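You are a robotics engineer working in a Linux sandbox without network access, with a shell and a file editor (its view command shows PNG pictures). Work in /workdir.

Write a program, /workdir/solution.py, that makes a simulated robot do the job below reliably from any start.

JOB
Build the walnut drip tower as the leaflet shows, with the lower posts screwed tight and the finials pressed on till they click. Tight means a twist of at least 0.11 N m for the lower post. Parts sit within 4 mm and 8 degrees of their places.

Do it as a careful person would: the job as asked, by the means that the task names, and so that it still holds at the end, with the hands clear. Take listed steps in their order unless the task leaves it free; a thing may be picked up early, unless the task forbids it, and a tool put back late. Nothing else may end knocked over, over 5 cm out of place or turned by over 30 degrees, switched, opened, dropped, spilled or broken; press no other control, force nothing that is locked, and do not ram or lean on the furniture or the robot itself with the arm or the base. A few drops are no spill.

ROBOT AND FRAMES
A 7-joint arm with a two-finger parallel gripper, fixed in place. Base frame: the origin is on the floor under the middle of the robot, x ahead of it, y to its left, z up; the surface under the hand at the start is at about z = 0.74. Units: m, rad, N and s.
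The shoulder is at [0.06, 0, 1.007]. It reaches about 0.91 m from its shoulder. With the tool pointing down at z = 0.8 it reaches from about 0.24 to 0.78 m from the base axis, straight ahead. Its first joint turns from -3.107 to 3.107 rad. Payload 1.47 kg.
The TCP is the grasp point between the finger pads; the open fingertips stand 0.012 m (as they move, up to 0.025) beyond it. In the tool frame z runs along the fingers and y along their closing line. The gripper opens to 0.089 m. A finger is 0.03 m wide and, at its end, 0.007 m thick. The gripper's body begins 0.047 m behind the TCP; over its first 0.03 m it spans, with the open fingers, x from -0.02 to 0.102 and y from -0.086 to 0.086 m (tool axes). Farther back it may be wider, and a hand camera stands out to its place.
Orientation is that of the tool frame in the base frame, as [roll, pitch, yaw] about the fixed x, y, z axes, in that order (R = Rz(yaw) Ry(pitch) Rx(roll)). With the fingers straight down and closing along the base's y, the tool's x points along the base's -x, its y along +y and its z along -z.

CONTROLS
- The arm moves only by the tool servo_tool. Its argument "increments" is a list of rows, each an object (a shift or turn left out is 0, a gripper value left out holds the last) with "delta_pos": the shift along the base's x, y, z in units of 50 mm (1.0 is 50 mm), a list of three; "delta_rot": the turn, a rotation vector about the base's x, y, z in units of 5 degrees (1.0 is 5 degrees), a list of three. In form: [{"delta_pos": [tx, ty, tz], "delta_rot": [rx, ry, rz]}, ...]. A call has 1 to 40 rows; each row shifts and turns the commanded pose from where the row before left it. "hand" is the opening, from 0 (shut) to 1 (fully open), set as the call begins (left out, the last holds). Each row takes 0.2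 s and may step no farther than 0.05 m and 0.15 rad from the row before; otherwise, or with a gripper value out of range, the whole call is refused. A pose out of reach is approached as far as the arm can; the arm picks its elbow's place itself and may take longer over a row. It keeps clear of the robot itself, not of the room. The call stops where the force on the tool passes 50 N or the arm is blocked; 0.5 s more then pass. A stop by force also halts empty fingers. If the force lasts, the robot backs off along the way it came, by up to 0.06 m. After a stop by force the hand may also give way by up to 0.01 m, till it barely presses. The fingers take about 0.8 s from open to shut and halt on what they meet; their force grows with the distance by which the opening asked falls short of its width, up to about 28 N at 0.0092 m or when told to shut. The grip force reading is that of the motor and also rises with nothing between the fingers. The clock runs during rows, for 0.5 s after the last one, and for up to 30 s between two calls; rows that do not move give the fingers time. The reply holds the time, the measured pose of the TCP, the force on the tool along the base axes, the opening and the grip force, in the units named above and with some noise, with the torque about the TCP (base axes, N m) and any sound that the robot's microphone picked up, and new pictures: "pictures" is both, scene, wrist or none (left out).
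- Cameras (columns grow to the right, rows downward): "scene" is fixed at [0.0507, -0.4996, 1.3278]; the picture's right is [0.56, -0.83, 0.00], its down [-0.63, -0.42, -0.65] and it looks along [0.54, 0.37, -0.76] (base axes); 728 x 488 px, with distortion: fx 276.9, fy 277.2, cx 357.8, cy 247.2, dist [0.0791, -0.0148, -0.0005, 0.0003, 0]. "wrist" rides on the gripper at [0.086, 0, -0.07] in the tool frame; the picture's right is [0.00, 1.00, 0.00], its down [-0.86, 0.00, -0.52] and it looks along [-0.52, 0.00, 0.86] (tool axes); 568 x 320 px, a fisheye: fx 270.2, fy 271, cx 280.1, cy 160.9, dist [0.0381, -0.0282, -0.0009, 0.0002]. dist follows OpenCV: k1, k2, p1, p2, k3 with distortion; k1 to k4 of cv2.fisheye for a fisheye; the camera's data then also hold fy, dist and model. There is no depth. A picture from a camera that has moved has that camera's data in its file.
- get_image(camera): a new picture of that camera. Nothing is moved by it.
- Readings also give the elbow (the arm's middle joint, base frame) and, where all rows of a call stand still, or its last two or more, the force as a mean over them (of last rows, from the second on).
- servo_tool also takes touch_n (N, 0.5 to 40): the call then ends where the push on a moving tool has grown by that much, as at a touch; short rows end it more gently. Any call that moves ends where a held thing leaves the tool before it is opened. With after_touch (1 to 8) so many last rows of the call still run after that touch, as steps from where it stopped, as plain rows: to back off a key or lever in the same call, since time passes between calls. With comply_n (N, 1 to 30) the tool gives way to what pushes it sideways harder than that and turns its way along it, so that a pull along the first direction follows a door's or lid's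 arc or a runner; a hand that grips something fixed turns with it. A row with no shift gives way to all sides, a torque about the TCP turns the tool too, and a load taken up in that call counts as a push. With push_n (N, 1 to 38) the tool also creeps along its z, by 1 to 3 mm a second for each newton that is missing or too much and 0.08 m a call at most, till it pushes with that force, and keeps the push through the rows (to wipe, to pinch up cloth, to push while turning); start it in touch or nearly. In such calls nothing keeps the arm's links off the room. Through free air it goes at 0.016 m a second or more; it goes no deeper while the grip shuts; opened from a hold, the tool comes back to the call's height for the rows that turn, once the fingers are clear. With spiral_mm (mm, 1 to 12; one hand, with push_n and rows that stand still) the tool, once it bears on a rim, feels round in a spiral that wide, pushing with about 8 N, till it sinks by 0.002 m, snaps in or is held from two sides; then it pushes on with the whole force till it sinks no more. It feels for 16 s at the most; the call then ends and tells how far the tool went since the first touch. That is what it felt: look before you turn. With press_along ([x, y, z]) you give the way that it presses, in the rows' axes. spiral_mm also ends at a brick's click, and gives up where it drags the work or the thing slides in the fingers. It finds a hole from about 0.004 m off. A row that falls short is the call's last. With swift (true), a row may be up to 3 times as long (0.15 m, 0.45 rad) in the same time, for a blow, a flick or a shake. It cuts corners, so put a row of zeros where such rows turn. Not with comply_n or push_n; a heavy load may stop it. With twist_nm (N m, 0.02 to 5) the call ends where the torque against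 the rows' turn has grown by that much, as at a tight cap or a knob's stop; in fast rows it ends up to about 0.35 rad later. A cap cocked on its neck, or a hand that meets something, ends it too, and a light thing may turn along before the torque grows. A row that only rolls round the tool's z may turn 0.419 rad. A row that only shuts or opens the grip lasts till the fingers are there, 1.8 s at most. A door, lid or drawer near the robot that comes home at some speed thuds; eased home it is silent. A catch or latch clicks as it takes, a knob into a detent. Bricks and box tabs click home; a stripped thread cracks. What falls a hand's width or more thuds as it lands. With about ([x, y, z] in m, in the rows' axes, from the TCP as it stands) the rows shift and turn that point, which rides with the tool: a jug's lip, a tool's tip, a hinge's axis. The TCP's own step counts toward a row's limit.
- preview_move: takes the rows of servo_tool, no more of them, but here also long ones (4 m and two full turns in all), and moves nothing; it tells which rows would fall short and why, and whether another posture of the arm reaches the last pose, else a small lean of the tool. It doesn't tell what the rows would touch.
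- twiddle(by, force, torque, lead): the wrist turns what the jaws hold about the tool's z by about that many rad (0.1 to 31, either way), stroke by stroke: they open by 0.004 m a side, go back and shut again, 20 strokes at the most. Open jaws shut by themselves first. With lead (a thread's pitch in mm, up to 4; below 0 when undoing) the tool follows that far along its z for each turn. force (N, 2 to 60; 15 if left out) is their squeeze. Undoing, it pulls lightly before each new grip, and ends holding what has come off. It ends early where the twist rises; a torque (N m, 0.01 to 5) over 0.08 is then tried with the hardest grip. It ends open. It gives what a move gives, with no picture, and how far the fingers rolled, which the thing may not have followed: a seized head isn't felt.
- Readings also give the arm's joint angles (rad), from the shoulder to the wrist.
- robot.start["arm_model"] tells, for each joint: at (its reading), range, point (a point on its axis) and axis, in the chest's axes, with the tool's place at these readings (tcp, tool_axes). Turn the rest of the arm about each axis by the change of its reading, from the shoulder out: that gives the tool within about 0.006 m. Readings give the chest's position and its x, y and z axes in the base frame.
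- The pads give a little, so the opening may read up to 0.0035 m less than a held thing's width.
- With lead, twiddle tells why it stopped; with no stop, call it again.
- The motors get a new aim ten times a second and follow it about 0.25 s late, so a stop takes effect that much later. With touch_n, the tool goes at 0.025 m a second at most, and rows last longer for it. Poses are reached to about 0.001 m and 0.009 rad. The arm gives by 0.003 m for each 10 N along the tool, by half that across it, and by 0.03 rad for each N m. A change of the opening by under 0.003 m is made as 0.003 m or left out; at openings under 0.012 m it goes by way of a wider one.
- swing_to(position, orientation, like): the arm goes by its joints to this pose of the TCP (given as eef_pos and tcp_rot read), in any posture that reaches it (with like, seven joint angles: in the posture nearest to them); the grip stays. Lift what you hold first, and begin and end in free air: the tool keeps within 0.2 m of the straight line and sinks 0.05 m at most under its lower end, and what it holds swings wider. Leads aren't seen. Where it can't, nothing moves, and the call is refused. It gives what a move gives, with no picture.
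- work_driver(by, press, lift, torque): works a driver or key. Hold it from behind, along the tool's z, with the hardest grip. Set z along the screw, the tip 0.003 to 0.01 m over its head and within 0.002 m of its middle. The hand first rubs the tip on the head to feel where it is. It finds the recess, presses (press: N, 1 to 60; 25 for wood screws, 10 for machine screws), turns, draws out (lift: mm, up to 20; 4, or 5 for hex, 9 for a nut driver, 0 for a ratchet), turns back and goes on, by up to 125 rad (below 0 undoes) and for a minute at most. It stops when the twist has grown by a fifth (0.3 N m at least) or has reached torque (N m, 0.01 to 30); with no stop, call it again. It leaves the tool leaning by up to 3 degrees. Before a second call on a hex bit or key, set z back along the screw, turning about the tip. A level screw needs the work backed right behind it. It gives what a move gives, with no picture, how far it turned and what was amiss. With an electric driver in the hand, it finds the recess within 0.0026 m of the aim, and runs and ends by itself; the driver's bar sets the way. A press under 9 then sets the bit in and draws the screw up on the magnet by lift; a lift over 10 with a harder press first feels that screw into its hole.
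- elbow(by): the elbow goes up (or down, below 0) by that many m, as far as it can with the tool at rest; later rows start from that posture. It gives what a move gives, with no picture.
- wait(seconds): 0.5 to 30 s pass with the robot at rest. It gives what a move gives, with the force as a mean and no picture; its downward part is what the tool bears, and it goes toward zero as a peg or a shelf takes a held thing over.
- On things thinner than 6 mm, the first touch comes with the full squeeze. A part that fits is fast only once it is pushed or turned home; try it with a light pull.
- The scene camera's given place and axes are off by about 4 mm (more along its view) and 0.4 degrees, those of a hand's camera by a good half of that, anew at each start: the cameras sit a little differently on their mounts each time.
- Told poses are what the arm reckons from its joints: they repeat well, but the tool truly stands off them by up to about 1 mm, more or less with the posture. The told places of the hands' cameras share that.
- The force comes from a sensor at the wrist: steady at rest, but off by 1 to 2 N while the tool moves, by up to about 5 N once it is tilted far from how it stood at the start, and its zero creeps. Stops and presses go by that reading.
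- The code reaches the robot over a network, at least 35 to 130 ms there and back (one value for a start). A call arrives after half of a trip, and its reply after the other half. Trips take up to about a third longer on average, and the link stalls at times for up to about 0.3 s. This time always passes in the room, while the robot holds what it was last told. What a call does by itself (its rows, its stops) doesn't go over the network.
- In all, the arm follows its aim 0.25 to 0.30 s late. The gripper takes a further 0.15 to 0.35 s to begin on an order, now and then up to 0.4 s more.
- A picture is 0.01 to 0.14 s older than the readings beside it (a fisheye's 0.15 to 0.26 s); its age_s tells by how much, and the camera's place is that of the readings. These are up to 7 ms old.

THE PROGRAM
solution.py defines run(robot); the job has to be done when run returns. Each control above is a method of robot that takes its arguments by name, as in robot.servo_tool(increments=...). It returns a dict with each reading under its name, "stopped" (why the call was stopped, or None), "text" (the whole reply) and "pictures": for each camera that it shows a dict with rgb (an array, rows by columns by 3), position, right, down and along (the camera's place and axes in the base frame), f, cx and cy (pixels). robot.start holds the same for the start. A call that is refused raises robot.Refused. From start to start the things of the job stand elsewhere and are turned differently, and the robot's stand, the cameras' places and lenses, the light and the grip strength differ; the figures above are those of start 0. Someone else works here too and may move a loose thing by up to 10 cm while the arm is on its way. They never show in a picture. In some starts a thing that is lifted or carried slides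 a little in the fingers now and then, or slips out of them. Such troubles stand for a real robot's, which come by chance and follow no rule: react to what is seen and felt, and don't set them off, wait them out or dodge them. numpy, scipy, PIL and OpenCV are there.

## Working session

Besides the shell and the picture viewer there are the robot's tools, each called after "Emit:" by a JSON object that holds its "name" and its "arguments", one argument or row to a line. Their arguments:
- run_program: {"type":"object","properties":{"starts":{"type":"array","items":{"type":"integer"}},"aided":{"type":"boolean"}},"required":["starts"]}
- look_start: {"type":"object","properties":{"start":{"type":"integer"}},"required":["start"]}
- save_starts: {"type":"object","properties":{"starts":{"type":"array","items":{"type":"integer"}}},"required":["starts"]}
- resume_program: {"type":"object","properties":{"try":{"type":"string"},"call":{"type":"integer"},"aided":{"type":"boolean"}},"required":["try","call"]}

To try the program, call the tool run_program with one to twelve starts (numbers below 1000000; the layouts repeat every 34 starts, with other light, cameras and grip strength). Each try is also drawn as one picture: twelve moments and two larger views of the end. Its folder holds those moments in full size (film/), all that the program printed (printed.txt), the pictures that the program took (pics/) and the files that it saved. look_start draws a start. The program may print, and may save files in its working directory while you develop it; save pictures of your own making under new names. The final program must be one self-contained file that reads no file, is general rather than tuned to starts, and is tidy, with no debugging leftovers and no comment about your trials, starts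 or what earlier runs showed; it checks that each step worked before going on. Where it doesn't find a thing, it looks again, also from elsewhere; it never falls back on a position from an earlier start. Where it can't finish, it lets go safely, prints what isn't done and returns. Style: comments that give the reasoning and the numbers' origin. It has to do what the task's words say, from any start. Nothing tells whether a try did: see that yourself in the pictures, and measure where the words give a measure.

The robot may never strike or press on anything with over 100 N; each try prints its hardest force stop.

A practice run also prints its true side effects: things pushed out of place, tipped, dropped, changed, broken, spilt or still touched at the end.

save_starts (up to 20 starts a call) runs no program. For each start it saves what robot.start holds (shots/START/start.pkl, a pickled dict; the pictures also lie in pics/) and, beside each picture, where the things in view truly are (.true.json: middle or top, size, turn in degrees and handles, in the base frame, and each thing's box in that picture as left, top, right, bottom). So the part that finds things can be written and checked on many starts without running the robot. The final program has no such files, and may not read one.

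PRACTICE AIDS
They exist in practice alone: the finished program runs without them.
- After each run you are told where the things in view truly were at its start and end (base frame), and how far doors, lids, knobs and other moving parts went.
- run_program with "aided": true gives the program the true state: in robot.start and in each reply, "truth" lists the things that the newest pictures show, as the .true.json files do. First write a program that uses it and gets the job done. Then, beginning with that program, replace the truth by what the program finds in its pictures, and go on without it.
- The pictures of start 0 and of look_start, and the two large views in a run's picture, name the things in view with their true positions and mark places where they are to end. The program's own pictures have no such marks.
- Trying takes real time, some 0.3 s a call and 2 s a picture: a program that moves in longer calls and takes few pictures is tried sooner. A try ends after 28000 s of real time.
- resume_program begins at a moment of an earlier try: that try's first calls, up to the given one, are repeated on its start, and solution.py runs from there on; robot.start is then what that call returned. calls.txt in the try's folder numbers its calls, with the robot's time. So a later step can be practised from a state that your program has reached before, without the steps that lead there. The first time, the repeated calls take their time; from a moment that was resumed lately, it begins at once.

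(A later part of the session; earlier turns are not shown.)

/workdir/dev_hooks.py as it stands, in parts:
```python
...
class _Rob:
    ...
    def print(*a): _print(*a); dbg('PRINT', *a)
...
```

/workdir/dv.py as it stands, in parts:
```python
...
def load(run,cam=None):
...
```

Emit:
{"name": "run_program", "arguments": {
  "starts": [68,79,81,86,88,73,76,90,93,95,98,101],
  "aided": true
}}

```text
start 68: the program ran to its end; ended at 1096 s after 364 calls; force stops 0; side effects: none; picture: runs/025_start68/film.png
truly, at the start (base frame, m): walnut tower base middle [0.454, -0.121, 0.754], turned -158.0 degrees; upper post middle [0.556, 0.085, 0.82], turned -90.0 degrees; tower shelf middle [0.544, -0.425, 0.758], turned -90.0 degrees; white seat ring middle [0.384, -0.355, 0.754], turned -90.0 degrees; upper post middle [0.556, 0.03, 0.82], turned -90.0 degrees; tower shelf middle [0.462, -0.425, 0.758], turned -90.0 degrees; white seat ring middle [0.384, -0.43, 0.754], turned -90.0 degrees; drip carafe middle [0.466, 0.205, 0.796], turned -90.0 degrees; carafe cover middle [0.371, 0.22, 0.753], turned -90.0 degrees; brew glass middle [0.421, 0.038, 0.793], turned 109.0 degrees; stone filter middle [0.339, 0.101, 0.775], turned 156.0 degrees; shower dish middle [0.254, -0.095, 0.748], turned 44.0 degrees; drip valve middle [0.337, -0.6, 0.754], turned 111.0 degrees; water glass middle [0.28, 0.211, 0.794], turned 5.0 degrees; tower lid middle [0.308, -0.4, 0.76], turned -90.0 degrees; lower post middle [0.556, 0.24, 0.824], turned -90.0 degrees
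truly, at the end (base frame, m): walnut tower base middle [0.454, -0.121, 0.754], turned -157.0 degrees; upper post middle [0.388, -0.149, 0.964], turned -127.0 degrees; tower shelf middle [0.454, -0.121, 0.885], turned 23.0 degrees; white seat ring middle [0.455, -0.121, 1.028], turned -57.0 degrees; upper post middle [0.521, -0.093, 0.964], turned -104.0 degrees; tower shelf middle [0.454, -0.121, 1.023], turned 23.0 degrees; white seat ring middle [0.453, -0.121, 0.89], turned -49.0 degrees; drip carafe middle [0.454, -0.12, 0.808], turned -135.0 degrees; carafe cover middle [0.455, -0.12, 0.858], turned -143.0 degrees; brew glass middle [0.454, -0.12, 0.921], turned 86.0 degrees; stone filter middle [0.453, -0.119, 0.931], turned 117.0 degrees; shower dish middle [0.453, -0.121, 0.97], turned 80.0 degrees; drip valve middle [0.455, -0.121, 1.02], turned 95.0 degrees; water glass middle [0.455, -0.121, 1.073], turned -54.0 degrees; tower lid middle [0.456, -0.122, 1.128], turned -44.0 degrees; lower post middle [0.388, -0.149, 0.837], turned -152.0 degrees
Step 18: the lid isn't where it was.

start 79: the program ran to its end; ended at 1228 s after 396 calls; force stops 0; side effects: none; picture: runs/025_start79/film.png
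truly, at the start (base frame, m): walnut tower base middle [0.501, 0.317, 0.754], turned 39.0 degrees; upper post middle [0.368, 0.559, 0.82], turned -45.0 degrees; tower shelf middle [0.736, 0.169, 0.758], turned -53.0 degrees; white seat ring middle [0.566, 0.129, 0.754], turned -53.0 degrees; upper post middle [0.407, 0.52, 0.82], turned -45.0 degrees; tower shelf middle [0.67, 0.12, 0.758], turned -53.0 degrees; white seat ring middle [0.611, 0.069, 0.754], turned -53.0 degrees; drip carafe middle [0.214, 0.596, 0.796], turned 110.0 degrees; carafe cover middle [0.142, 0.524, 0.753], turned -45.0 degrees; brew glass middle [0.34, 0.371, 0.787], turned -168.0 degrees; stone filter middle [0.278, 0.463, 0.775], turned 20.0 degrees; shower dish middle [0.308, 0.228, 0.748], turned 91.0 degrees; drip valve middle [0.728, -0.154, 0.764], turned -118.0 degrees; water glass middle [0.163, 0.374, 0.794], turned -4.0 degrees; tower lid middle [0.523, 0.046, 0.76], turned -93.0 degrees; lower post middle [0.259, 0.669, 0.824], turned -45.0 degrees
truly, at the end (base frame, m): walnut tower base middle [0.501, 0.317, 0.754], turned 39.0 degrees; upper post middle [0.446, 0.271, 0.964], turned -73.0 degrees; tower shelf middle [0.502, 0.317, 0.885], turned 40.0 degrees; white seat ring middle [0.502, 0.318, 1.028], turned -29.0 degrees; upper post middle [0.557, 0.363, 0.964], turned -71.0 degrees; tower shelf middle [0.502, 0.317, 1.023], turned 39.0 degrees; white seat ring middle [0.501, 0.318, 0.89], turned -15.0 degrees; drip carafe middle [0.501, 0.317, 0.808], turned 66.0 degrees; carafe cover middle [0.502, 0.317, 0.858], turned -103.0 degrees; brew glass middle [0.501, 0.318, 0.921], turned 179.0 degrees; stone filter middle [0.5, 0.319, 0.931], turned -9.0 degrees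; shower dish middle [0.501, 0.319, 0.97], turned 85.0 degrees; drip valve middle [0.502, 0.318, 1.02], turned 13.0 degrees; water glass middle [0.503, 0.318, 1.073], turned -47.0 degrees; tower lid middle [0.503, 0.319, 1.128], turned -72.0 degrees; lower post middle [0.446, 0.271, 0.837], turned -91.0 degrees
Step 11: the upper post has slipped and is barely held.
Step 15: the seat ring isn't where it was.
Step 16: the drip valve was laid down to be taken anew.

start 81: the program ran to its end; ended at 2721 s after 832 calls; force stops 0; side effects: none; picture: runs/025_start81/film.png
truly, at the start (base frame, m): walnut tower base middle [0.555, 0.36, 0.754], turned 75.0 degrees; upper post middle [0.431, 0.548, 0.82], turned -47.0 degrees; tower shelf middle [0.791, 0.19, 0.758], turned -45.0 degrees; white seat ring middle [0.629, 0.127, 0.754], turned -45.0 degrees; upper post middle [0.469, 0.508, 0.82], turned -47.0 degrees; tower shelf middle [0.733, 0.132, 0.758], turned -45.0 degrees; white seat ring middle [0.682, 0.074, 0.754], turned -45.0 degrees; drip carafe middle [0.284, 0.574, 0.796], turned -47.0 degrees; carafe cover middle [0.204, 0.52, 0.753], turned -47.0 degrees; brew glass middle [0.279, 0.319, 0.793], turned -162.0 degrees; stone filter middle [0.283, 0.458, 0.775], turned -47.0 degrees; shower dish middle [0.362, 0.226, 0.748], turned -54.0 degrees; drip valve middle [0.752, -0.142, 0.764], turned -4.0 degrees; water glass middle [0.121, 0.477, 0.794], turned 81.0 degrees; tower lid middle [0.607, 0.041, 0.76], turned -45.0 degrees; lower post middle [0.325, 0.661, 0.824], turned -47.0 degrees
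truly, at the end (base frame, m): walnut tower base middle [0.554, 0.361, 0.754], turned 75.0 degrees; upper post middle [0.535, 0.291, 0.964], turned -77.0 degrees; tower shelf middle [0.554, 0.36, 0.885], turned 75.0 degrees; white seat ring middle [0.552, 0.355, 1.035], turned -160.0 degrees; upper post middle [0.573, 0.43, 0.964], turned -66.0 degrees; tower shelf middle [0.554, 0.361, 1.023], turned 75.0 degrees; white seat ring middle [0.553, 0.36, 0.89], turned -17.0 degrees; drip carafe middle [0.554, 0.362, 0.808], turned -76.0 degrees; carafe cover middle [0.554, 0.362, 0.858], turned -84.0 degrees; brew glass middle [0.553, 0.361, 0.921], turned -176.0 degrees; stone filter middle [0.552, 0.361, 0.931], turned -72.0 degrees; shower dish middle [0.552, 0.361, 0.97], turned -63.0 degrees; drip valve middle [0.752, -0.142, 0.764], turned -4.0 degrees; water glass middle [0.121, 0.477, 0.794], turned 81.0 degrees; tower lid middle [0.607, 0.041, 0.76], turned -45.0 degrees; lower post middle [0.535, 0.291, 0.837], turned -104.0 degrees
Step 3: the carafe isn't where it was.
Step 5: the shelf needs another grasp.
Step 11: the upper post has slipped and is barely held.
Step 11: the upper post has slipped out of the fingers.
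Step 13: the finial has slipped out of the fingers.
Step 15: the seat ring has slipped out of the fingers.
Step 15: the seat ring sits too askew in the fingers.
Step 15: the seat ring was laid down to be taken anew.
Step 15: the seat ring sits too askew in the fingers.
Step 15: the seat ring was laid down to be taken anew.
Step 15: the seat ring was laid down to be taken anew.
Step 15: the seat ring sits too askew in the fingers.
Step 15: the seat ring was laid down to be taken anew.
Step 15: the seat ring sits askew.
Step 15: the seat ring sits askew.
Step 15: the seat ring sits askew.
Step 15: the seat ring sits askew.
Step 15: the seat ring has slipped out of the fingers.
Step 15: the seat ring has slipped out of the fingers.
Step 15: the fingers have missed the seat ring.
Step 15: the seat ring can't be grasped where it is.
Giving up: the seat ring could not be set in place. Not in place: seat ring, drip valve, water glass, lid

start 86: the program ran to its end; ended at 1100 s after 348 calls; force stops 0; side effects: none; picture: runs/025_start86/film.png
truly, at the start (base frame, m): walnut tower base middle [0.52, 0.224, 0.754], turned -47.0 degrees; upper post middle [0.439, 0.489, 0.82], turned -45.0 degrees; tower shelf middle [0.791, 0.119, 0.758], turned -45.0 degrees; white seat ring middle [0.629, 0.056, 0.754], turned -45.0 degrees; upper post middle [0.478, 0.45, 0.82], turned -45.0 degrees; tower shelf middle [0.733, 0.062, 0.758], turned -45.0 degrees; white seat ring middle [0.682, 0.003, 0.754], turned -45.0 degrees; drip carafe middle [0.291, 0.51, 0.796], turned -45.0 degrees; carafe cover middle [0.213, 0.453, 0.753], turned -45.0 degrees; brew glass middle [0.404, 0.274, 0.776], turned -143.0 degrees; stone filter middle [0.294,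 0.393, 0.775], turned -45.0 degrees; shower dish middle [0.359, 0.195, 0.748], turned -46.0 degrees; drip valve middle [0.7, -0.127, 0.77], turned -23.0 degrees; water glass middle [0.128, 0.359, 0.788], turned 133.0 degrees; tower lid middle [0.607, -0.03, 0.76], turned -45.0 degrees; lower post middle [0.33, 0.598, 0.824], turned -45.0 degrees
truly, at the end (base frame, m): walnut tower base middle [0.52, 0.225, 0.754], turned -47.0 degrees; upper post middle [0.569, 0.172, 0.964], turned -77.0 degrees; tower shelf middle [0.52, 0.224, 0.885], turned -47.0 degrees; white seat ring middle [0.52, 0.225, 1.028], turned 30.0 degrees; upper post middle [0.471, 0.277, 0.964], turned -55.0 degrees; tower shelf middle [0.52, 0.225, 1.023], turned -47.0 degrees; white seat ring middle [0.519, 0.224, 0.89], turned -16.0 degrees; drip carafe middle [0.52, 0.225, 0.808], turned -99.0 degrees; brew glass middle [0.519, 0.224, 0.921], turned -35.0 degrees; stone filter middle [0.519, 0.225, 0.931], turned -77.0 degrees; shower dish middle [0.519, 0.224, 0.97], turned -86.0 degrees; drip valve middle [0.52, 0.225, 1.02], turned 13.0 degrees; water glass middle [0.521, 0.224, 1.073], turned 79.0 degrees; tower lid middle [0.522, 0.224, 1.128], turned -17.0 degrees; lower post middle [0.47, 0.277, 0.837], turned -64.0 degrees; brass finial middle [0.569, 0.172, 1.04], turned 80.0 degrees
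Step 1: the brew glass isn't where it was.

start 88: the program ran to its end; ended at 1223 s after 390 calls; force stops 0; side effects: none; picture: runs/025_start88/film.png
truly, at the start (base frame, m): walnut tower base middle [0.554, -0.222, 0.754], turned 80.0 degrees; upper post middle [0.606, 0.035, 0.82], turned -90.0 degrees; tower shelf middle [0.594, -0.475, 0.758], turned -90.0 degrees; white seat ring middle [0.434, -0.405, 0.754], turned -90.0 degrees; upper post middle [0.606, -0.02, 0.82], turned -90.0 degrees; tower shelf middle [0.512, -0.475, 0.758], turned -90.0 degrees; white seat ring middle [0.434, -0.48, 0.754], turned -90.0 degrees; drip carafe middle [0.516, 0.155, 0.796], turned -90.0 degrees; carafe cover middle [0.421, 0.17, 0.753], turned -90.0 degrees; brew glass middle [0.563, -0.091, 0.775], turned -176.0 degrees; stone filter middle [0.436, 0.07, 0.775], turned -90.0 degrees; shower dish middle [0.401, -0.108, 0.748], turned -27.0 degrees; drip valve middle [0.454, -0.633, 0.763], turned 4.0 degrees; water glass middle [0.338, 0.072, 0.794], turned 12.0 degrees; tower lid middle [0.349, -0.49, 0.76], turned 117.0 degrees; lower post middle [0.606, 0.19, 0.824], turned -90.0 degrees
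truly, at the end (base frame, m): walnut tower base middle [0.554, -0.221, 0.754], turned 80.0 degrees; upper post middle [0.541, -0.292, 0.964], turned -138.0 degrees; tower shelf middle [0.554, -0.221, 0.885], turned -100.0 degrees; white seat ring middle [0.554, -0.221, 1.028], turned -57.0 degrees; upper post middle [0.567, -0.15, 0.964], turned -108.0 degrees; tower shelf middle [0.554, -0.221, 1.023], turned -100.0 degrees; white seat ring middle [0.554, -0.221, 0.89], turned -61.0 degrees; drip carafe middle [0.555, -0.222, 0.808], turned -150.0 degrees; carafe cover middle [0.555, -0.223, 0.858], turned 177.0 degrees; brew glass middle [0.554, -0.221, 0.921], turned -111.0 degrees; stone filter middle [0.554, -0.22, 0.931], turned -124.0 degrees; shower dish middle [0.554, -0.221, 0.97], turned -14.0 degrees; drip valve middle [0.555, -0.221, 1.02], turned 47.0 degrees; water glass middle [0.555, -0.221, 1.073], turned -28.0 degrees; tower lid middle [0.556, -0.222, 1.128], turned 151.0 degrees; lower post middle [0.541, -0.292, 0.837], turned -165.0 degrees
Step 16: the drip valve was laid down to be taken anew.

start 73: the program ran to its end; ended at 1164 s after 259 calls; force stops 0; side effects: none; picture: runs/025_start73/film.png
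truly, at the start (base frame, m): walnut tower base middle [0.437, -0.05, 0.754], turned 24.0 degrees; upper post middle [0.537, 0.187, 0.82], turned -89.0 degrees; tower shelf middle [0.544, -0.325, 0.758], turned -90.0 degrees; white seat ring middle [0.299, -0.368, 0.754], turned -175.0 degrees; upper post middle [0.537, 0.132, 0.82], turned -89.0 degrees; tower shelf middle [0.462, -0.325, 0.758], turned -90.0 degrees; white seat ring middle [0.384, -0.33, 0.754], turned -90.0 degrees; drip carafe middle [0.445, 0.306, 0.796], turned -89.0 degrees; carafe cover middle [0.272, 0.333, 0.753], turned -8.0 degrees; brew glass middle [0.321, 0.133, 0.793], turned -87.0 degrees; stone filter middle [0.362, 0.251, 0.775], turned 11.0 degrees; shower dish middle [0.271, 0.03, 0.748], turned 75.0 degrees; drip valve middle [0.339, -0.466, 0.77], turned -104.0 degrees; water glass middle [0.284, 0.259, 0.794], turned -89.0 degrees; tower lid middle [0.3, -0.269, 0.76], turned -147.0 degrees; lower post middle [0.535, 0.342, 0.824], turned -89.0 degrees
truly, at the end (base frame, m): walnut tower base middle [0.438, -0.05, 0.754], turned 25.0 degrees; upper post middle [0.527, 0.205, 0.82], turned -92.0 degrees; tower shelf middle [0.438, -0.049, 0.885], turned 25.0 degrees; white seat ring middle [0.299, -0.368, 0.754], turned -175.0 degrees; upper post middle [0.529, 0.155, 0.82], turned -92.0 degrees; tower shelf middle [0.462, -0.325, 0.758], turned -90.0 degrees; white seat ring middle [0.438, -0.049, 0.89], turned -47.0 degrees; drip carafe middle [0.44, -0.05, 0.808], turned -133.0 degrees; carafe cover middle [0.439, -0.05, 0.858], turned -105.0 degrees; brew glass middle [0.433, 0.132, 0.785], turned 57.0 degrees; stone filter middle [0.364, 0.259, 0.775], turned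 3.0 degrees; shower dish middle [0.264, 0.029, 0.748], turned 76.0 degrees; drip valve middle [0.339, -0.466, 0.77], turned -104.0 degrees; water glass middle [0.287, 0.258, 0.796], turned -93.0 degrees; tower lid middle [0.3, -0.269, 0.76], turned -147.0 degrees; lower post middle [0.373, -0.08, 0.837], turned -142.0 degrees
Step 7: the brew glass isn't where it was.
Step 7: the arm was stopped on its way.
Step 7: the brew glass was laid down to be taken anew.
Step 7: no brew glass is to be seen.
Giving up: the brew glass could not be set in place. Not in place: brew glass, stone filter, shower dish, upper post, upper post, shelf, finial, finial, seat ring, drip valve, water glass, lid

start 76: the program ran to its end; ended at 942 s after 329 calls; force stops 0; side effects: none; picture: runs/025_start76/film.png
truly, at the start (base frame, m): walnut tower base middle [0.421, -0.131, 0.754], turned 7.0 degrees; upper post middle [0.556, 0.085, 0.82], turned -90.0 degrees; tower shelf middle [0.544, -0.425, 0.758], turned -90.0 degrees; white seat ring middle [0.384, -0.355, 0.754], turned -90.0 degrees; upper post middle [0.555, 0.03, 0.82], turned -90.0 degrees; tower shelf middle [0.462, -0.425, 0.758], turned -90.0 degrees; white seat ring middle [0.324, -0.475, 0.754], turned -88.0 degrees; drip carafe middle [0.466, 0.205, 0.796], turned -90.0 degrees; carafe cover middle [0.371, 0.22, 0.753], turned -90.0 degrees; brew glass middle [0.47, 0.027, 0.793], turned 24.0 degrees; stone filter middle [0.394, 0.109, 0.775], turned -176.0 degrees; shower dish middle [0.27, -0.065, 0.748], turned 171.0 degrees; drip valve middle [0.395, -0.57, 0.77], turned 157.0 degrees; water glass middle [0.29, 0.106, 0.794], turned 101.0 degrees; tower lid middle [0.308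, -0.4, 0.76], turned -90.0 degrees; lower post middle [0.556, 0.24, 0.824], turned -90.0 degrees
truly, at the end (base frame, m): walnut tower base middle [0.42, -0.13, 0.754], turned 7.0 degrees; upper post middle [0.348, -0.139, 0.964], turned -127.0 degrees; tower shelf middle [0.419, -0.13, 0.885], turned 7.0 degrees; white seat ring middle [0.42, -0.13, 1.028], turned -53.0 degrees; upper post middle [0.491, -0.121, 0.964], turned -106.0 degrees; tower shelf middle [0.42, -0.13, 1.023], turned 7.0 degrees; white seat ring middle [0.419, -0.131, 0.89], turned -46.0 degrees; drip carafe middle [0.42, -0.13, 0.808], turned -143.0 degrees; carafe cover middle [0.421, -0.13, 0.858], turned -164.0 degrees; brew glass middle [0.419, -0.131, 0.921], turned 24.0 degrees; stone filter middle [0.418, -0.131, 0.931], turned 145.0 degrees; shower dish middle [0.419, -0.13, 0.97], turned 149.0 degrees; drip valve middle [0.421, -0.13, 1.02], turned -166.0 degrees; water glass middle [0.42, -0.13, 1.073], turned 56.0 degrees; tower lid middle [0.421, -0.131, 1.128], turned -53.0 degrees; lower post middle [0.348, -0.139, 0.837], turned -152.0 degrees

start 90: the program ran to its end; ended at 1394 s after 402 calls; force stops 0; side effects: none; picture: runs/025_start90/film.png
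truly, at the start (base frame, m): walnut tower base middle [0.555, 0.244, 0.754], turned 107.0 degrees; upper post middle [0.439, 0.489, 0.82], turned -45.0 degrees; tower shelf middle [0.791, 0.119, 0.758], turned -45.0 degrees; white seat ring middle [0.629, 0.056, 0.754], turned -45.0 degrees; upper post middle [0.478, 0.45, 0.82], turned -45.0 degrees; tower shelf middle [0.733, 0.062, 0.758], turned -45.0 degrees; white seat ring middle [0.682, 0.003, 0.754], turned -45.0 degrees; drip carafe middle [0.291, 0.51, 0.796], turned -45.0 degrees; carafe cover middle [0.213, 0.453, 0.753], turned -45.0 degrees; brew glass middle [0.437, 0.399, 0.793], turned 150.0 degrees; stone filter middle [0.294, 0.393, 0.775], turned -45.0 degrees; shower dish middle [0.392, 0.168, 0.748], turned 125.0 degrees; drip valve middle [0.802, -0.114, 0.764], turned 46.0 degrees; water glass middle [0.165, 0.375, 0.794], turned 158.0 degrees; tower lid middle [0.581, -0.008, 0.76], turned 147.0 degrees; lower post middle [0.33, 0.598, 0.824], turned -45.0 degrees
truly, at the end (base frame, m): walnut tower base middle [0.555, 0.244, 0.754], turned 107.0 degrees; upper post middle [0.576, 0.175, 0.964], turned -81.0 degrees; tower shelf middle [0.555, 0.244, 0.885], turned 106.0 degrees; white seat ring middle [0.555, 0.244, 1.028], turned -28.0 degrees; upper post middle [0.535, 0.313, 0.964], turned -58.0 degrees; tower shelf middle [0.555, 0.244, 1.023], turned 107.0 degrees; white seat ring middle [0.555, 0.244, 0.89], turned -13.0 degrees; drip carafe middle [0.556, 0.245, 0.808], turned -66.0 degrees; carafe cover middle [0.556, 0.245, 0.858], turned -96.0 degrees; brew glass middle [0.555, 0.244, 0.921], turned 129.0 degrees; stone filter middle [0.554, 0.244, 0.931], turned -82.0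 degrees; shower dish middle [0.555, 0.244, 0.97], turned 124.0 degrees; drip valve middle [0.795, -0.128, 0.755], turned -63.0 degrees; water glass middle [0.165, 0.375, 0.794], turned 158.0 degrees; tower lid middle [0.581, -0.008, 0.76], turned 147.0 degrees; lower post middle [0.576, 0.175, 0.837], turned -113.0 degrees
Step 16: the drip valve isn't where it was.
Step 16: the drip valve was laid down to be taken anew.
Step 16: the drip valve isn't where it was.
Step 16: the drip valve can't be grasped where it is.
Step 16: the arm was stopped on its way.
Step 16: the arm was stopped on its way.
Step 16: the arm was stopped on its way.
Step 16: the arm was stopped on its way.
Step 16: the arm was stopped on its way.
Step 16: the arm was stopped on its way.
Step 16: the arm was stopped on its way.
Step 16: the arm was stopped on its way.
Step 16: the arm was stopped on its way.
Step 16: the arm was stopped on its way.
Step 16: the arm was stopped on its way.
Step 16: the arm was stopped on its way.
Step 16: the arm was stopped on its way.
Step 16: the arm was stopped on its way.
Step 16: the arm was stopped on its way.
Step 16: the arm was stopped on its way.
Giving up: the drip valve could not be set in place. Not in place: drip valve, water glass, lid

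start 93: the program ran to its end; ended at 1182 s after 463 calls; force stops 0; side effects: none; picture: runs/025_start93/film.png
truly, at the start (base frame, m): walnut tower base middle [0.411, -0.052, 0.754], turned 114.0 degrees; upper post middle [0.556, 0.185, 0.82], turned -90.0 degrees; tower shelf middle [0.544, -0.352, 0.758], turned -95.0 degrees; white seat ring middle [0.39, -0.269, 0.754], turned -95.0 degrees; upper post middle [0.556, 0.13, 0.82], turned -90.0 degrees; tower shelf middle [0.462, -0.345, 0.758], turned -95.0 degrees; white seat ring middle [0.288, -0.403, 0.754], turned -96.0 degrees; drip carafe middle [0.477, 0.302, 0.796], turned -83.0 degrees; carafe cover middle [0.371, 0.32, 0.753], turned -90.0 degrees; brew glass middle [0.442, 0.137, 0.793], turned 159.0 degrees; stone filter middle [0.386, 0.22, 0.775], turned -90.0 degrees; shower dish middle [0.333, 0.129, 0.754], turned 100.0 degrees; drip valve middle [0.368, -0.519, 0.764], turned 60.0 degrees; water glass middle [0.278, 0.281, 0.795], turned -80.0 degrees; tower lid middle [0.31, -0.308, 0.76], turned -95.0 degrees; lower post middle [0.556, 0.34, 0.824], turned -90.0 degrees
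truly, at the end (base frame, m): walnut tower base middle [0.411, -0.052, 0.754], turned 114.0 degrees; upper post middle [0.439, -0.118, 0.964], turned -126.0 degrees; tower shelf middle [0.41, -0.052, 0.885], turned -66.0 degrees; white seat ring middle [0.411, -0.052, 1.028], turned -63.0 degrees; upper post middle [0.382, 0.014, 0.964], turned -103.0 degrees; tower shelf middle [0.411, -0.052, 1.023], turned -66.0 degrees; white seat ring middle [0.41, -0.052, 0.89], turned -43.0 degrees; drip carafe middle [0.413, -0.052, 0.808], turned -126.0 degrees; brew glass middle [0.41, -0.052, 0.921], turned 130.0 degrees; stone filter middle [0.411, -0.052, 0.931], turned -135.0 degrees; shower dish middle [0.411, -0.052, 0.97], turned 18.0 degrees; drip valve middle [0.412, -0.052, 1.02], turned 117.0 degrees; water glass middle [0.412, -0.052, 1.073], turned -133.0 degrees; tower lid middle [0.413, -0.052, 1.128], turned -51.0 degrees; lower post middle [0.439, -0.118, 0.837], turned -146.0 degrees; lower post middle [0.382, 0.014, 0.837], turned -108.0 degrees
Step 17: the water glass has slipped out of the fingers.

start 95: the program ran to its end; ended at 1011 s after 346 calls; force stops 0; side effects: none; picture: runs/025_start95/film.png
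truly, at the start (base frame, m): walnut tower base middle [0.45, 0.327, 0.754], turned 67.0 degrees; upper post middle [0.374, 0.564, 0.82], turned -44.0 degrees; tower shelf middle [0.721, 0.19, 0.758], turned -45.0 degrees; white seat ring middle [0.558, 0.127, 0.754], turned -45.0 degrees; upper post middle [0.414, 0.526, 0.82], turned -44.0 degrees; tower shelf middle [0.663, 0.132, 0.758], turned -45.0 degrees; white seat ring middle [0.611, 0.074, 0.754], turned -45.0 degrees; drip carafe middle [0.225, 0.583, 0.796], turned -44.0 degrees; carafe cover middle [0.108, 0.504, 0.753], turned 59.0 degrees; brew glass middle [0.326, 0.493, 0.793], turned -44.0 degrees; stone filter middle [0.231, 0.466, 0.775], turned -44.0 degrees; shower dish middle [0.213, 0.374, 0.754], turned -139.0 degrees; drip valve middle [0.7, -0.075, 0.764], turned 107.0 degrees; water glass middle [0.146, 0.435, 0.794], turned -44.0 degrees; tower lid middle [0.578, -0.007, 0.76], turned 55.0 degrees; lower post middle [0.263, 0.672, 0.824], turned -44.0 degrees
truly, at the end (base frame, m): walnut tower base middle [0.449, 0.327, 0.754], turned 67.0 degrees; upper post middle [0.422, 0.261, 0.964], turned -74.0 degrees; tower shelf middle [0.45, 0.327, 0.885], turned 67.0 degrees; white seat ring middle [0.45, 0.328, 1.028], turned -43.0 degrees; upper post middle [0.477, 0.394, 0.964], turned -59.0 degrees; tower shelf middle [0.45, 0.328, 1.023], turned 67.0 degrees; white seat ring middle [0.45, 0.328, 0.89], turned -7.0 degrees; drip carafe middle [0.451, 0.329, 0.808], turned -81.0 degrees; carafe cover middle [0.451, 0.329, 0.858], turned -54.0 degrees; brew glass middle [0.45, 0.327, 0.921], turned -89.0 degrees; stone filter middle [0.449, 0.328, 0.931], turned -74.0 degrees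; shower dish middle [0.45, 0.327, 0.97], turned 168.0 degrees; drip valve middle [0.45, 0.328, 1.02], turned 153.0 degrees; water glass middle [0.45, 0.329, 1.073], turned -88.0 degrees; tower lid middle [0.451, 0.329, 1.128], turned 63.0 degrees; lower post middle [0.422, 0.261, 0.837], turned -95.0 degrees
Step 13: the finial isn't where it was.

start 98: the program ran to its end; ended at 1010 s after 343 calls; force stops 0; side effects: none; picture: runs/025_start98/film.png
truly, at the start (base frame, m): walnut tower base middle [0.538, -0.134, 0.754], turned -94.0 degrees; upper post middle [0.606, 0.135, 0.82], turned -90.0 degrees; tower shelf middle [0.594, -0.375, 0.758], turned -90.0 degrees; white seat ring middle [0.345, -0.42, 0.754], turned 71.0 degrees; upper post middle [0.606, 0.08, 0.82], turned -90.0 degrees; tower shelf middle [0.512, -0.375, 0.758], turned -90.0 degrees; white seat ring middle [0.434, -0.38, 0.754], turned -90.0 degrees; drip carafe middle [0.516, 0.255, 0.796], turned -90.0 degrees; carafe cover middle [0.421, 0.27, 0.753], turned -90.0 degrees; brew glass middle [0.317, -0.002, 0.787], turned 7.0 degrees; stone filter middle [0.356, 0.137, 0.775], turned 104.0 degrees; shower dish middle [0.392, -0.087, 0.748], turned -78.0 degrees; drip valve middle [0.406, -0.533, 0.762], turned -10.0 degrees; water glass middle [0.354, 0.21, 0.794], turned -90.0 degrees; tower lid middle [0.348, -0.311, 0.76], turned 41.0 degrees; lower post middle [0.606, 0.29, 0.824], turned -90.0 degrees
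truly, at the end (base frame, m): walnut tower base middle [0.538, -0.133, 0.754], turned -94.0 degrees; upper post middle [0.533, -0.205, 0.964], turned -132.0 degrees; tower shelf middle [0.538, -0.133, 0.885], turned -94.0 degrees; white seat ring middle [0.539, -0.133, 1.028], turned 119.0 degrees; upper post middle [0.543, -0.061, 0.964], turned -102.0 degrees; tower shelf middle [0.538, -0.133, 1.023], turned -94.0 degrees; white seat ring middle [0.538, -0.133, 0.89], turned -58.0 degrees; drip carafe middle [0.538, -0.133, 0.808], turned -154.0 degrees; carafe cover middle [0.539, -0.133, 0.858], turned -177.0 degrees; brew glass middle [0.538, -0.132, 0.921], turned -13.0 degrees; stone filter middle [0.538, -0.131, 0.931], turned 54.0 degrees; shower dish middle [0.538, -0.132, 0.97], turned -126.0 degrees; drip valve middle [0.539, -0.133, 1.02], turned -30.0 degrees; water glass middle [0.539, -0.133, 1.073], turned -146.0 degrees; tower lid middle [0.54, -0.134, 1.128], turned 74.0 degrees; lower post middle [0.533, -0.205, 0.837], turned -155.0 degrees

start 101: the program ran to its end; ended at 1845 s after 585 calls; force stops 0; side effects: none; picture: runs/025_start101/film.png
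truly, at the start (base frame, m): walnut tower base middle [0.533, -0.109, 0.754], turned 140.0 degrees; upper post middle [0.617, 0.136, 0.82], turned -90.0 degrees; tower shelf middle [0.594, -0.375, 0.758], turned -90.0 degrees; white seat ring middle [0.434, -0.305, 0.754], turned -90.0 degrees; upper post middle [0.617, 0.081, 0.82], turned -90.0 degrees; tower shelf middle [0.512, -0.375, 0.758], turned -90.0 degrees; white seat ring middle [0.434, -0.38, 0.754], turned -90.0 degrees; drip carafe middle [0.54, 0.272, 0.796], turned 97.0 degrees; carafe cover middle [0.432, 0.271, 0.753], turned -90.0 degrees; brew glass middle [0.476, 0.066, 0.793], turned -67.0 degrees; stone filter middle [0.507, 0.179, 0.775], turned 169.0 degrees; shower dish middle [0.32, -0.044, 0.748], turned 135.0 degrees; drip valve middle [0.376, -0.584, 0.764], turned -147.0 degrees; water glass middle [0.351, 0.273, 0.794], turned -57.0 degrees; tower lid middle [0.347, -0.384, 0.76], turned -126.0 degrees; lower post middle [0.617, 0.291, 0.824], turned -90.0 degrees
truly, at the end (base frame, m): walnut tower base middle [0.533, -0.109, 0.754], turned 140.0 degrees; upper post middle [0.587, -0.156, 0.964], turned -115.0 degrees; tower shelf middle [0.533, -0.11, 0.885], turned -41.0 degrees; white seat ring middle [0.533, -0.109, 1.028], turned -64.0 degrees; upper post middle [0.478, -0.063, 0.964], turned -107.0 degrees; tower shelf middle [0.533, -0.109, 1.023], turned -40.0 degrees; white seat ring middle [0.533, -0.11, 0.89], turned -56.0 degrees; drip carafe middle [0.533, -0.109, 0.808], turned 56.0 degrees; carafe cover middle [0.534, -0.109, 0.858], turned -70.0 degrees; brew glass middle [0.533, -0.109, 0.921], turned -85.0 degrees; stone filter middle [0.533, -0.11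, 0.931], turned 135.0 degrees; shower dish middle [0.533, -0.11, 0.97], turned 142.0 degrees; drip valve middle [0.422, -0.47, 0.793], turned -157.0 degrees; water glass middle [0.351, 0.273, 0.794], turned -57.0 degrees; tower lid middle [0.362, -0.365, 0.76], turned -125.0 degrees; lower post middle [0.588, -0.156, 0.837], turned -148.0 degrees
Step 13: the finial isn't where it was.
Step 16: the drip valve was laid down to be taken anew.
Step 16: the drip valve was laid down to be taken anew.
Step 16: the drip valve has slipped out of the fingers.
Step 16: the arm was stopped on its way.
Step 16: the drip valve was laid down to be taken anew.
Step 16: the arm was stopped on its way.
Step 16: the arm was stopped on its way.
Step 16: the drip valve was laid down to be taken anew.
Step 16: the drip valve was laid down to be taken anew.
Step 16: the drip valve isn't where it was.
Step 16: the drip valve was laid down to be taken anew.
Giving up: the drip valve could not be set in place. Not in place: drip valve, water glass, lid
```

```bash
cd /workdir; cat > tr.sh <<'E'
#!/bin/bash
# tr.sh RUN FROMPATTERN N [WORD]
grep -v "elbow" runs/$1/trace.txt | grep -v "refit\|grounded\|twiddle\|stopped in row.*touch\|grip " | sed -n "/$2/,\$p" | awk -v w="$4" '!/remeasure/ || /None/ || (w!="" && index($0,w))' | cut -c1-165 | head -$3
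E
chmod +x tr.sh; ./tr.sh 025_start73 "==== step 7" 45 brew
```

```text
[131 528] ==== step 7 brew glass cpu 117 q3 0.101
[131 528] plan brew glass pick [30.   0.3  0.2] cost 0.0 0.03 at [321.5 131.6 793.6] tilt 0
[134 535]   remeasure brew glass 2 None
[134 535] PRINT Step 7: the brew glass isn't where it was.
[134 535] hunt brew glass [321.5 131.6 793.6] cpu 118
[138 542]   remeasure water glass 3 None
[138 542]   remeasure brew glass 3 [-0.2 -0.9 -1.7] tilt 0.5 r 0.19 z 872.6
[141 584]   close 3 brew glass [318.5  64.7 769.2] tilt 90 r 0.27 err [-0.5 -0.3  1.2] truetilt 90
[141 584]   tracked brew glass [318.6  65.  768.1] tilt 90 r 0.31 err [-0.4  0.   0.1] truetilt 90
[141 584]   FOUND [318.6  65.  768.1] tilt 90 r 0.31 err [-0.4  0.   0.1] truetilt 90 cpu 148
[141 584] hunt water glass [283.5 257.9 795.2] cpu 148
[146 595]   remeasure water glass 3 None
[149 628]   close 3 water glass [291.8 243.8 790.6] tilt 1 r 0.18 err [  4.8 -14.2  -5.4] truetilt 22
[149 628]   tracked water glass [288.  242.  792.4] tilt 8 r 0.11 err [  1.  -16.   -3.6] truetilt 22
[162 665]   remeasure water glass 11 None
[166 711]   close 3 water glass [290.5 243.  794.2] tilt 2 r 0.18 err [  3.5 -15.   -1.8] truetilt 22
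[166 711]   tracked water glass [290.9 243.4 795.8] tilt 3 r 0.11 err [  3.9 -14.6  -0.2] truetilt 22
[166 711]   FOUND [290.9 243.4 795.8] tilt 3 r 0.11 err [  3.9 -14.6  -0.2] truetilt 22 cpu 258
[166 711] ==== step 7 brew glass cpu 258 q3 0.052
[166 711] plan brew glass pick [-81.1 -37.4  22. ] cost 2.61 6.2 at [318.6  65.  768.1] tilt 90
[170 732]   remeasure brew glass 2 [-0.6 -1.6  0.6] tilt 90.0 r 0.32 z 768.8
[170 732]   remeasure brew glass 1 [ 0.   0.4 -0.2] tilt 90.2 r 0.34 z 768.7
[175 742]   hold [-1.   0.3  0.2] [-0. -0. -0.] support 0.3 w 0.0556 err [-0.7 -1.1  0.7] truetilt 90
[176 749]     servo_tool 940.2 [ 0.2 -0.5 -1.2] out of reach, approached as far as the arm can: row 27 (row 27: the arm would meet the robot's body
[176 749] PRINT Step 7: the arm was stopped on its way.
[176 749]   set down at tilt 90
[177 753]   SLID [-1.3  0.2  1.9] [-0.1  1.  -0.2] support 0.35 w 0.0556 err [ 0.5 -0.4  0. ] truetilt 90
[181 760]   remeasure brew glass 1 None
[182 762] PRINT Step 7: the brew glass was laid down to be taken anew.
[182 762] hunt brew glass [437.8 155.9 773.8] cpu 268
[187 772]   remeasure upper post 3 None
[187 772]   remeasure upper post 3 None
[187 772]   remeasure brew glass 3 None
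[187 772]   tracked brew glass [ 0.   0.  47.2] tilt 0 r 0.00 NOT TRUE
[200 834]   remeasure brew glass 11 None
[200 834]   tracked brew glass [ 0.   0.  47.2] tilt 0 r 0.00 NOT TRUE
[200 834]   FOUND [ 0.   0.  47.2] tilt 0 r 0.00 NOT TRUE cpu 392
[200 834] hunt upper post [537.5 131.  820.7] cpu 392
[204 874]   remeasure upper post 3 None
[208 922]   close 3 upper post [528.8 170.9 818.3] tilt 1 r 0.32 err [-0.2 15.9 -1.7] truetilt 16
[208 922]   tracked upper post [528.6 152.9 819.5] tilt 16 r 0.65 err [-0.4 -2.1 -0.5] truetilt 16
[208 922]   FOUND [528.6 152.9 819.5] tilt 16 r 0.65 err [-0.4 -2.1 -0.5] truetilt 16 cpu 466
[208 922] hunt upper post [536.8 186.  820.6] cpu 466
[211 933]   remeasure upper post 3 None
[215 980]   close 3 upper post [536.8 186.  820.6] tilt 0 r 0.63 err [  9.8 -19.    0.6] truetilt 13
```

```bash
cd /workdir; ./tr.sh 025_start90 "==== step 16" 42 valve
```

```text
[273 886] ==== step 16 drip valve cpu 299 q3 0.424
[273 886] plan drip valve pick [-7.5 17.4  0.6] cost 0.94 1.15 at [ 803.1 -114.8  764.8] tilt 1
[275 915]   remeasure drip valve 2 None
[275 915] PRINT Step 16: the drip valve isn't where it was.
[275 915] hunt drip valve [ 803.1 -114.8  764.8] cpu 321
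[278 921]   remeasure drip valve 3 None
[281 954]   close 3 drip valve [ 841.1 -208.   765.4] tilt 180 r 0.54 NOT TRUE
[281 954]   tracked drip valve [ 842.2 -208.   765.2] tilt 180 r 0.56 NOT TRUE
[281 954]   FOUND [ 842.2 -208.   765.2] tilt 180 r 0.56 NOT TRUE cpu 337
[281 954] ==== step 16 drip valve cpu 337 q3 0.374
[281 954] plan drip valve pick [29.2 59.9 -0. ] cost 2.01 2.8 at [ 842.2 -208.   765.2] tilt 180
[284 971]   remeasure drip valve 2 [-1.7 -0.3  1.7] tilt 178.5 r 0.59 z 791.0
[284 971]   remeasure drip valve 1 [ 0.5  0.4 -0.8] tilt 178.7 r 0.57 z 790.2
[289 980]   hold [0.2 0.  0.5] [0.1 0.3 0.1] support 0.61 w 0.0352 err [-0.8  0.1  0.8] truetilt 180
[289 980]   set down at tilt 80
[291 992]   SLID [2.4 0.1 5. ] [ 0.  -4.5  0.1] support 0.56 w 0.0352 err [-1.2 -1.  -1.8] truetilt 79
[292 996]   hold [-0.1 -0.2  0.2] [ 0.1 -0.   0.1] support 0.58 w 0.0352 err [-1.1 -0.7 -2.4] truetilt 83
[296 1003]   remeasure drip valve 1 [-0.7  0.1 -2.2] tilt 83.4 r 0.38 z 761.9
[297 1006] PRINT Step 16: the drip valve was laid down to be taken anew.
[297 1006] hunt drip valve [304.1 432.7 766.9] cpu 350
[302 1015]   remeasure drip valve 3 None
[305 1043]   close 3 drip valve [303.7 432.9 760.5] tilt 63 r 0.44 err [0.7 0.9 0.5] truetilt 61
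[305 1043]   tracked drip valve [303.1 432.5 759.3] tilt 62 r 0.56 err [ 0.1  0.5 -0.7] truetilt 61
[305 1043]   FOUND [303.1 432.5 759.3] tilt 62 r 0.56 err [ 0.1  0.5 -0.7] truetilt 61 cpu 367
[305 1043] ==== step 16 drip valve cpu 367 q3 2.608
[305 1043] plan drip valve pick [59.8  9.5  0. ] cost 1.71 3.18 at [303.1 432.5 759.3] tilt 62
[307 1079]   remeasure drip valve 2 [0.5 0.  0.3] tilt 61.9 r 0.53 z 748.3
[307 1079]   remeasure drip valve 1 [-0.4 -0.3 -1.5] tilt 61.6 r 0.54 z 746.7
[312 1088]   hold [-0.3 -0.6  0.7] [ 0.1 -0.4 -0.1] support 0.5 w 0.0474 err [-0.   0.5  0.3] truetilt 61
[314 1101]   SLID [-1.  -0.1  1.1] [-0. -3.  0.] support 0.5 w 0.0474 err [0.3 0.  0.5] truetilt 0
[319 1107]   inserted [ 0.7 -0.   0. ] [0.  0.8 2.8] [-127.5  -49.3    0.3]
[321 1110] ==== step 16 drip valve cpu 404 q3 2.124
[321 1110] plan drip valve pick [-7.5 16.2 -0.3] cost 0.94 1.13 at [ 803.4 -114.3  764.1] tilt 0
[325 1141]   remeasure drip valve 2 None
[325 1141] PRINT Step 16: the drip valve isn't where it was.
[325 1141] hunt drip valve [ 803.4 -114.3  764.1] cpu 425
[330 1149]   remeasure drip valve 3 None
[336 1186]   close 3 drip valve [ 797.9 -133.8  754.4] tilt 63 r 0.50 err [0.9 1.2 0.4] truetilt 61
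[336 1186]   tracked drip valve [ 796.9 -134.1  753.4] tilt 61 r 0.55 err [-0.1  0.9 -0.6] truetilt 61
[336 1186]   FOUND [ 796.9 -134.1  753.4] tilt 61 r 0.55 err [-0.1  0.9 -0.6] truetilt 61 cpu 443
[336 1186] ==== step 16 drip valve cpu 443 q3 2.77
[341 1209]   nudge drip valve True
```

```bash
cd /workdir; cat > tv.py <<'E'
"""tv.py RUN name... : print changes in the truth of things over the log"""
import pickle,sys,numpy as np
L=pickle.load(open(f'/workdir/runs/{sys.argv[1]}/log.pkl','rb')); last={}
for l in L:
    for u in l['truth'] or []:
        if any(k in u['name'] for k in sys.argv[2:]):
            old=last.setdefault(u['name'],[])
            if not any(np.linalg.norm(np.subtract(u['centre'],o['centre']))<.003 and abs(u['tilt']-o['tilt'])<3 for o in old):
                old.append(u); print(l['n'],l['tag'][:28],u['name'],(np.array(u['centre'])*1000).round().astype(int).tolist(),u['tilt'],'| hand',(l['p']*1000).round().astype(int).tolist())
E
python3 tv.py 025_start73 brew water upper filter dish; echo; python3 tv.py 025_start90 valve | head -20; sed -n '/^\[31[4-9] /p;/^\[32[0-5] /p;/^\[34[1-9] /p' runs/025_start90/trace.txt | cut -c1-230 | head -32
```

```text
3 visit<survey<take_stock<<mod upper post [537, 187, 820] 0 | hand [298, -510, 1046]
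3 visit<survey<take_stock<<mod upper post [537, 132, 820] 0 | hand [298, -510, 1046]
3 visit<survey<take_stock<<mod brew glass [321, 133, 793] 0 | hand [298, -510, 1046]
3 visit<survey<take_stock<<mod stone filter [362, 251, 775] 0 | hand [298, -510, 1046]
3 visit<survey<take_stock<<mod shower dish [271, 30, 748] 0 | hand [298, -510, 1046]
3 visit<survey<take_stock<<mod water glass [284, 259, 794] 0 | hand [298, -510, 1046]
87 take<mount<<module><_run_cod upper post [537, 156, 828] 23 | hand [272, 329, 811]
87 take<mount<<module><_run_cod upper post [537, 101, 820] 23 | hand [272, 329, 811]
87 take<mount<<module><_run_cod brew glass [323, 67, 771] 93 | hand [272, 329, 811]
87 take<mount<<module><_run_cod stone filter [364, 246, 795] 8 | hand [272, 329, 811]
87 take<mount<<module><_run_cod shower dish [264, 29, 748] 0 | hand [272, 329, 811]
87 take<mount<<module><_run_cod water glass [287, 253, 815] 8 | hand [272, 329, 811]
88 mount<<module><_run_code<_ru upper post [531, 210, 820] 16 | hand [437, -49, 905]
88 mount<<module><_run_code<_ru upper post [529, 155, 820] 16 | hand [437, -49, 905]
88 mount<<module><_run_code<_ru brew glass [319, 65, 768] 90 | hand [437, -49, 905]
88 mount<<module><_run_code<_ru stone filter [364, 259, 775] 0 | hand [437, -49, 905]
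88 mount<<module><_run_code<_ru water glass [287, 258, 796] 22 | hand [437, -49, 905]
175 take<put_in_holder<mount<<mo brew glass [318, 65, 803] 90 | hand [309, 73, 821]
177 set_down<free_hand<<module>< brew glass [437, 155, 799] 90 | hand [437, 146, 818]
181 let_go<set_down<free_hand<<m brew glass [433, 132, 785] 52 | hand [437, 194, 880]
212 visit<look_close<track_down< upper post [527, 205, 820] 13 | hand [540, 243, 895]

3 visit<survey<take_stock<<mod drip valve [802, -114, 764] 0 | hand [109, 560, 1046]
289 take<put_aside<<genexpr><mou drip valve [842, -208, 818] 180 | hand [830, -214, 829]
290 set_down<put_aside<<genexpr> drip valve [325, 347, 791] 79 | hand [331, 358, 802]
292 set_down<put_aside<<genexpr> drip valve [305, 434, 794] 83 | hand [310, 444, 806]
296 let_go<set_down<put_aside<<g drip valve [303, 432, 760] 61 | hand [322, 464, 812]
312 take<put_in_holder<mount<<mo drip valve [303, 432, 814] 61 | hand [288, 406, 840]
313 put_in_holder<mount<<module> drip valve [802, -116, 817] 0 | hand [797, -123, 856]
321 let_go<put_in_holder<mount<< drip valve [797, -135, 754] 61 | hand [779, -145, 829]
342 visit<look_round<hunt<recove drip valve [795, -128, 755] 66 | hand [717, -207, 936]
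[314 1101]     elbow
[314 1101]   SLID [-1.  -0.1  1.1] [-0. -3.  0.] support 0.5 w 0.0474 err [0.3 0.  0.5] truetilt 0
[319 1107]   inserted [ 0.7 -0.   0. ] [0.  0.8 2.8] [-127.5  -49.3    0.3]
[320 1108]     grip 60.0 -> 59.6 0.1 [0.1 0.4 1.5]
[321 1110] ==== step 16 drip valve cpu 404 q3 2.124
[321 1110] plan drip valve pick [-7.5 16.2 -0.3] cost 0.94 1.13 at [ 803.4 -114.3  764.1] tilt 0
[323 1138]     elbow
[325 1141]     elbow
[325 1141]   remeasure drip valve 2 None
[325 1141] PRINT Step 16: the drip valve isn't where it was.
[325 1141] hunt drip valve [ 803.4 -114.3  764.1] cpu 425
[341 1209]   nudge drip valve True
[341 1209] PRINT Step 16: the drip valve can't be grasped where it is.
[341 1209] hunt drip valve [ 796.9 -134.1  753.4] cpu 450
[343 1214]     elbow
[346 1219]     elbow
[346 1219]   remeasure drip valve 3 None
[348 1236]     elbow
```

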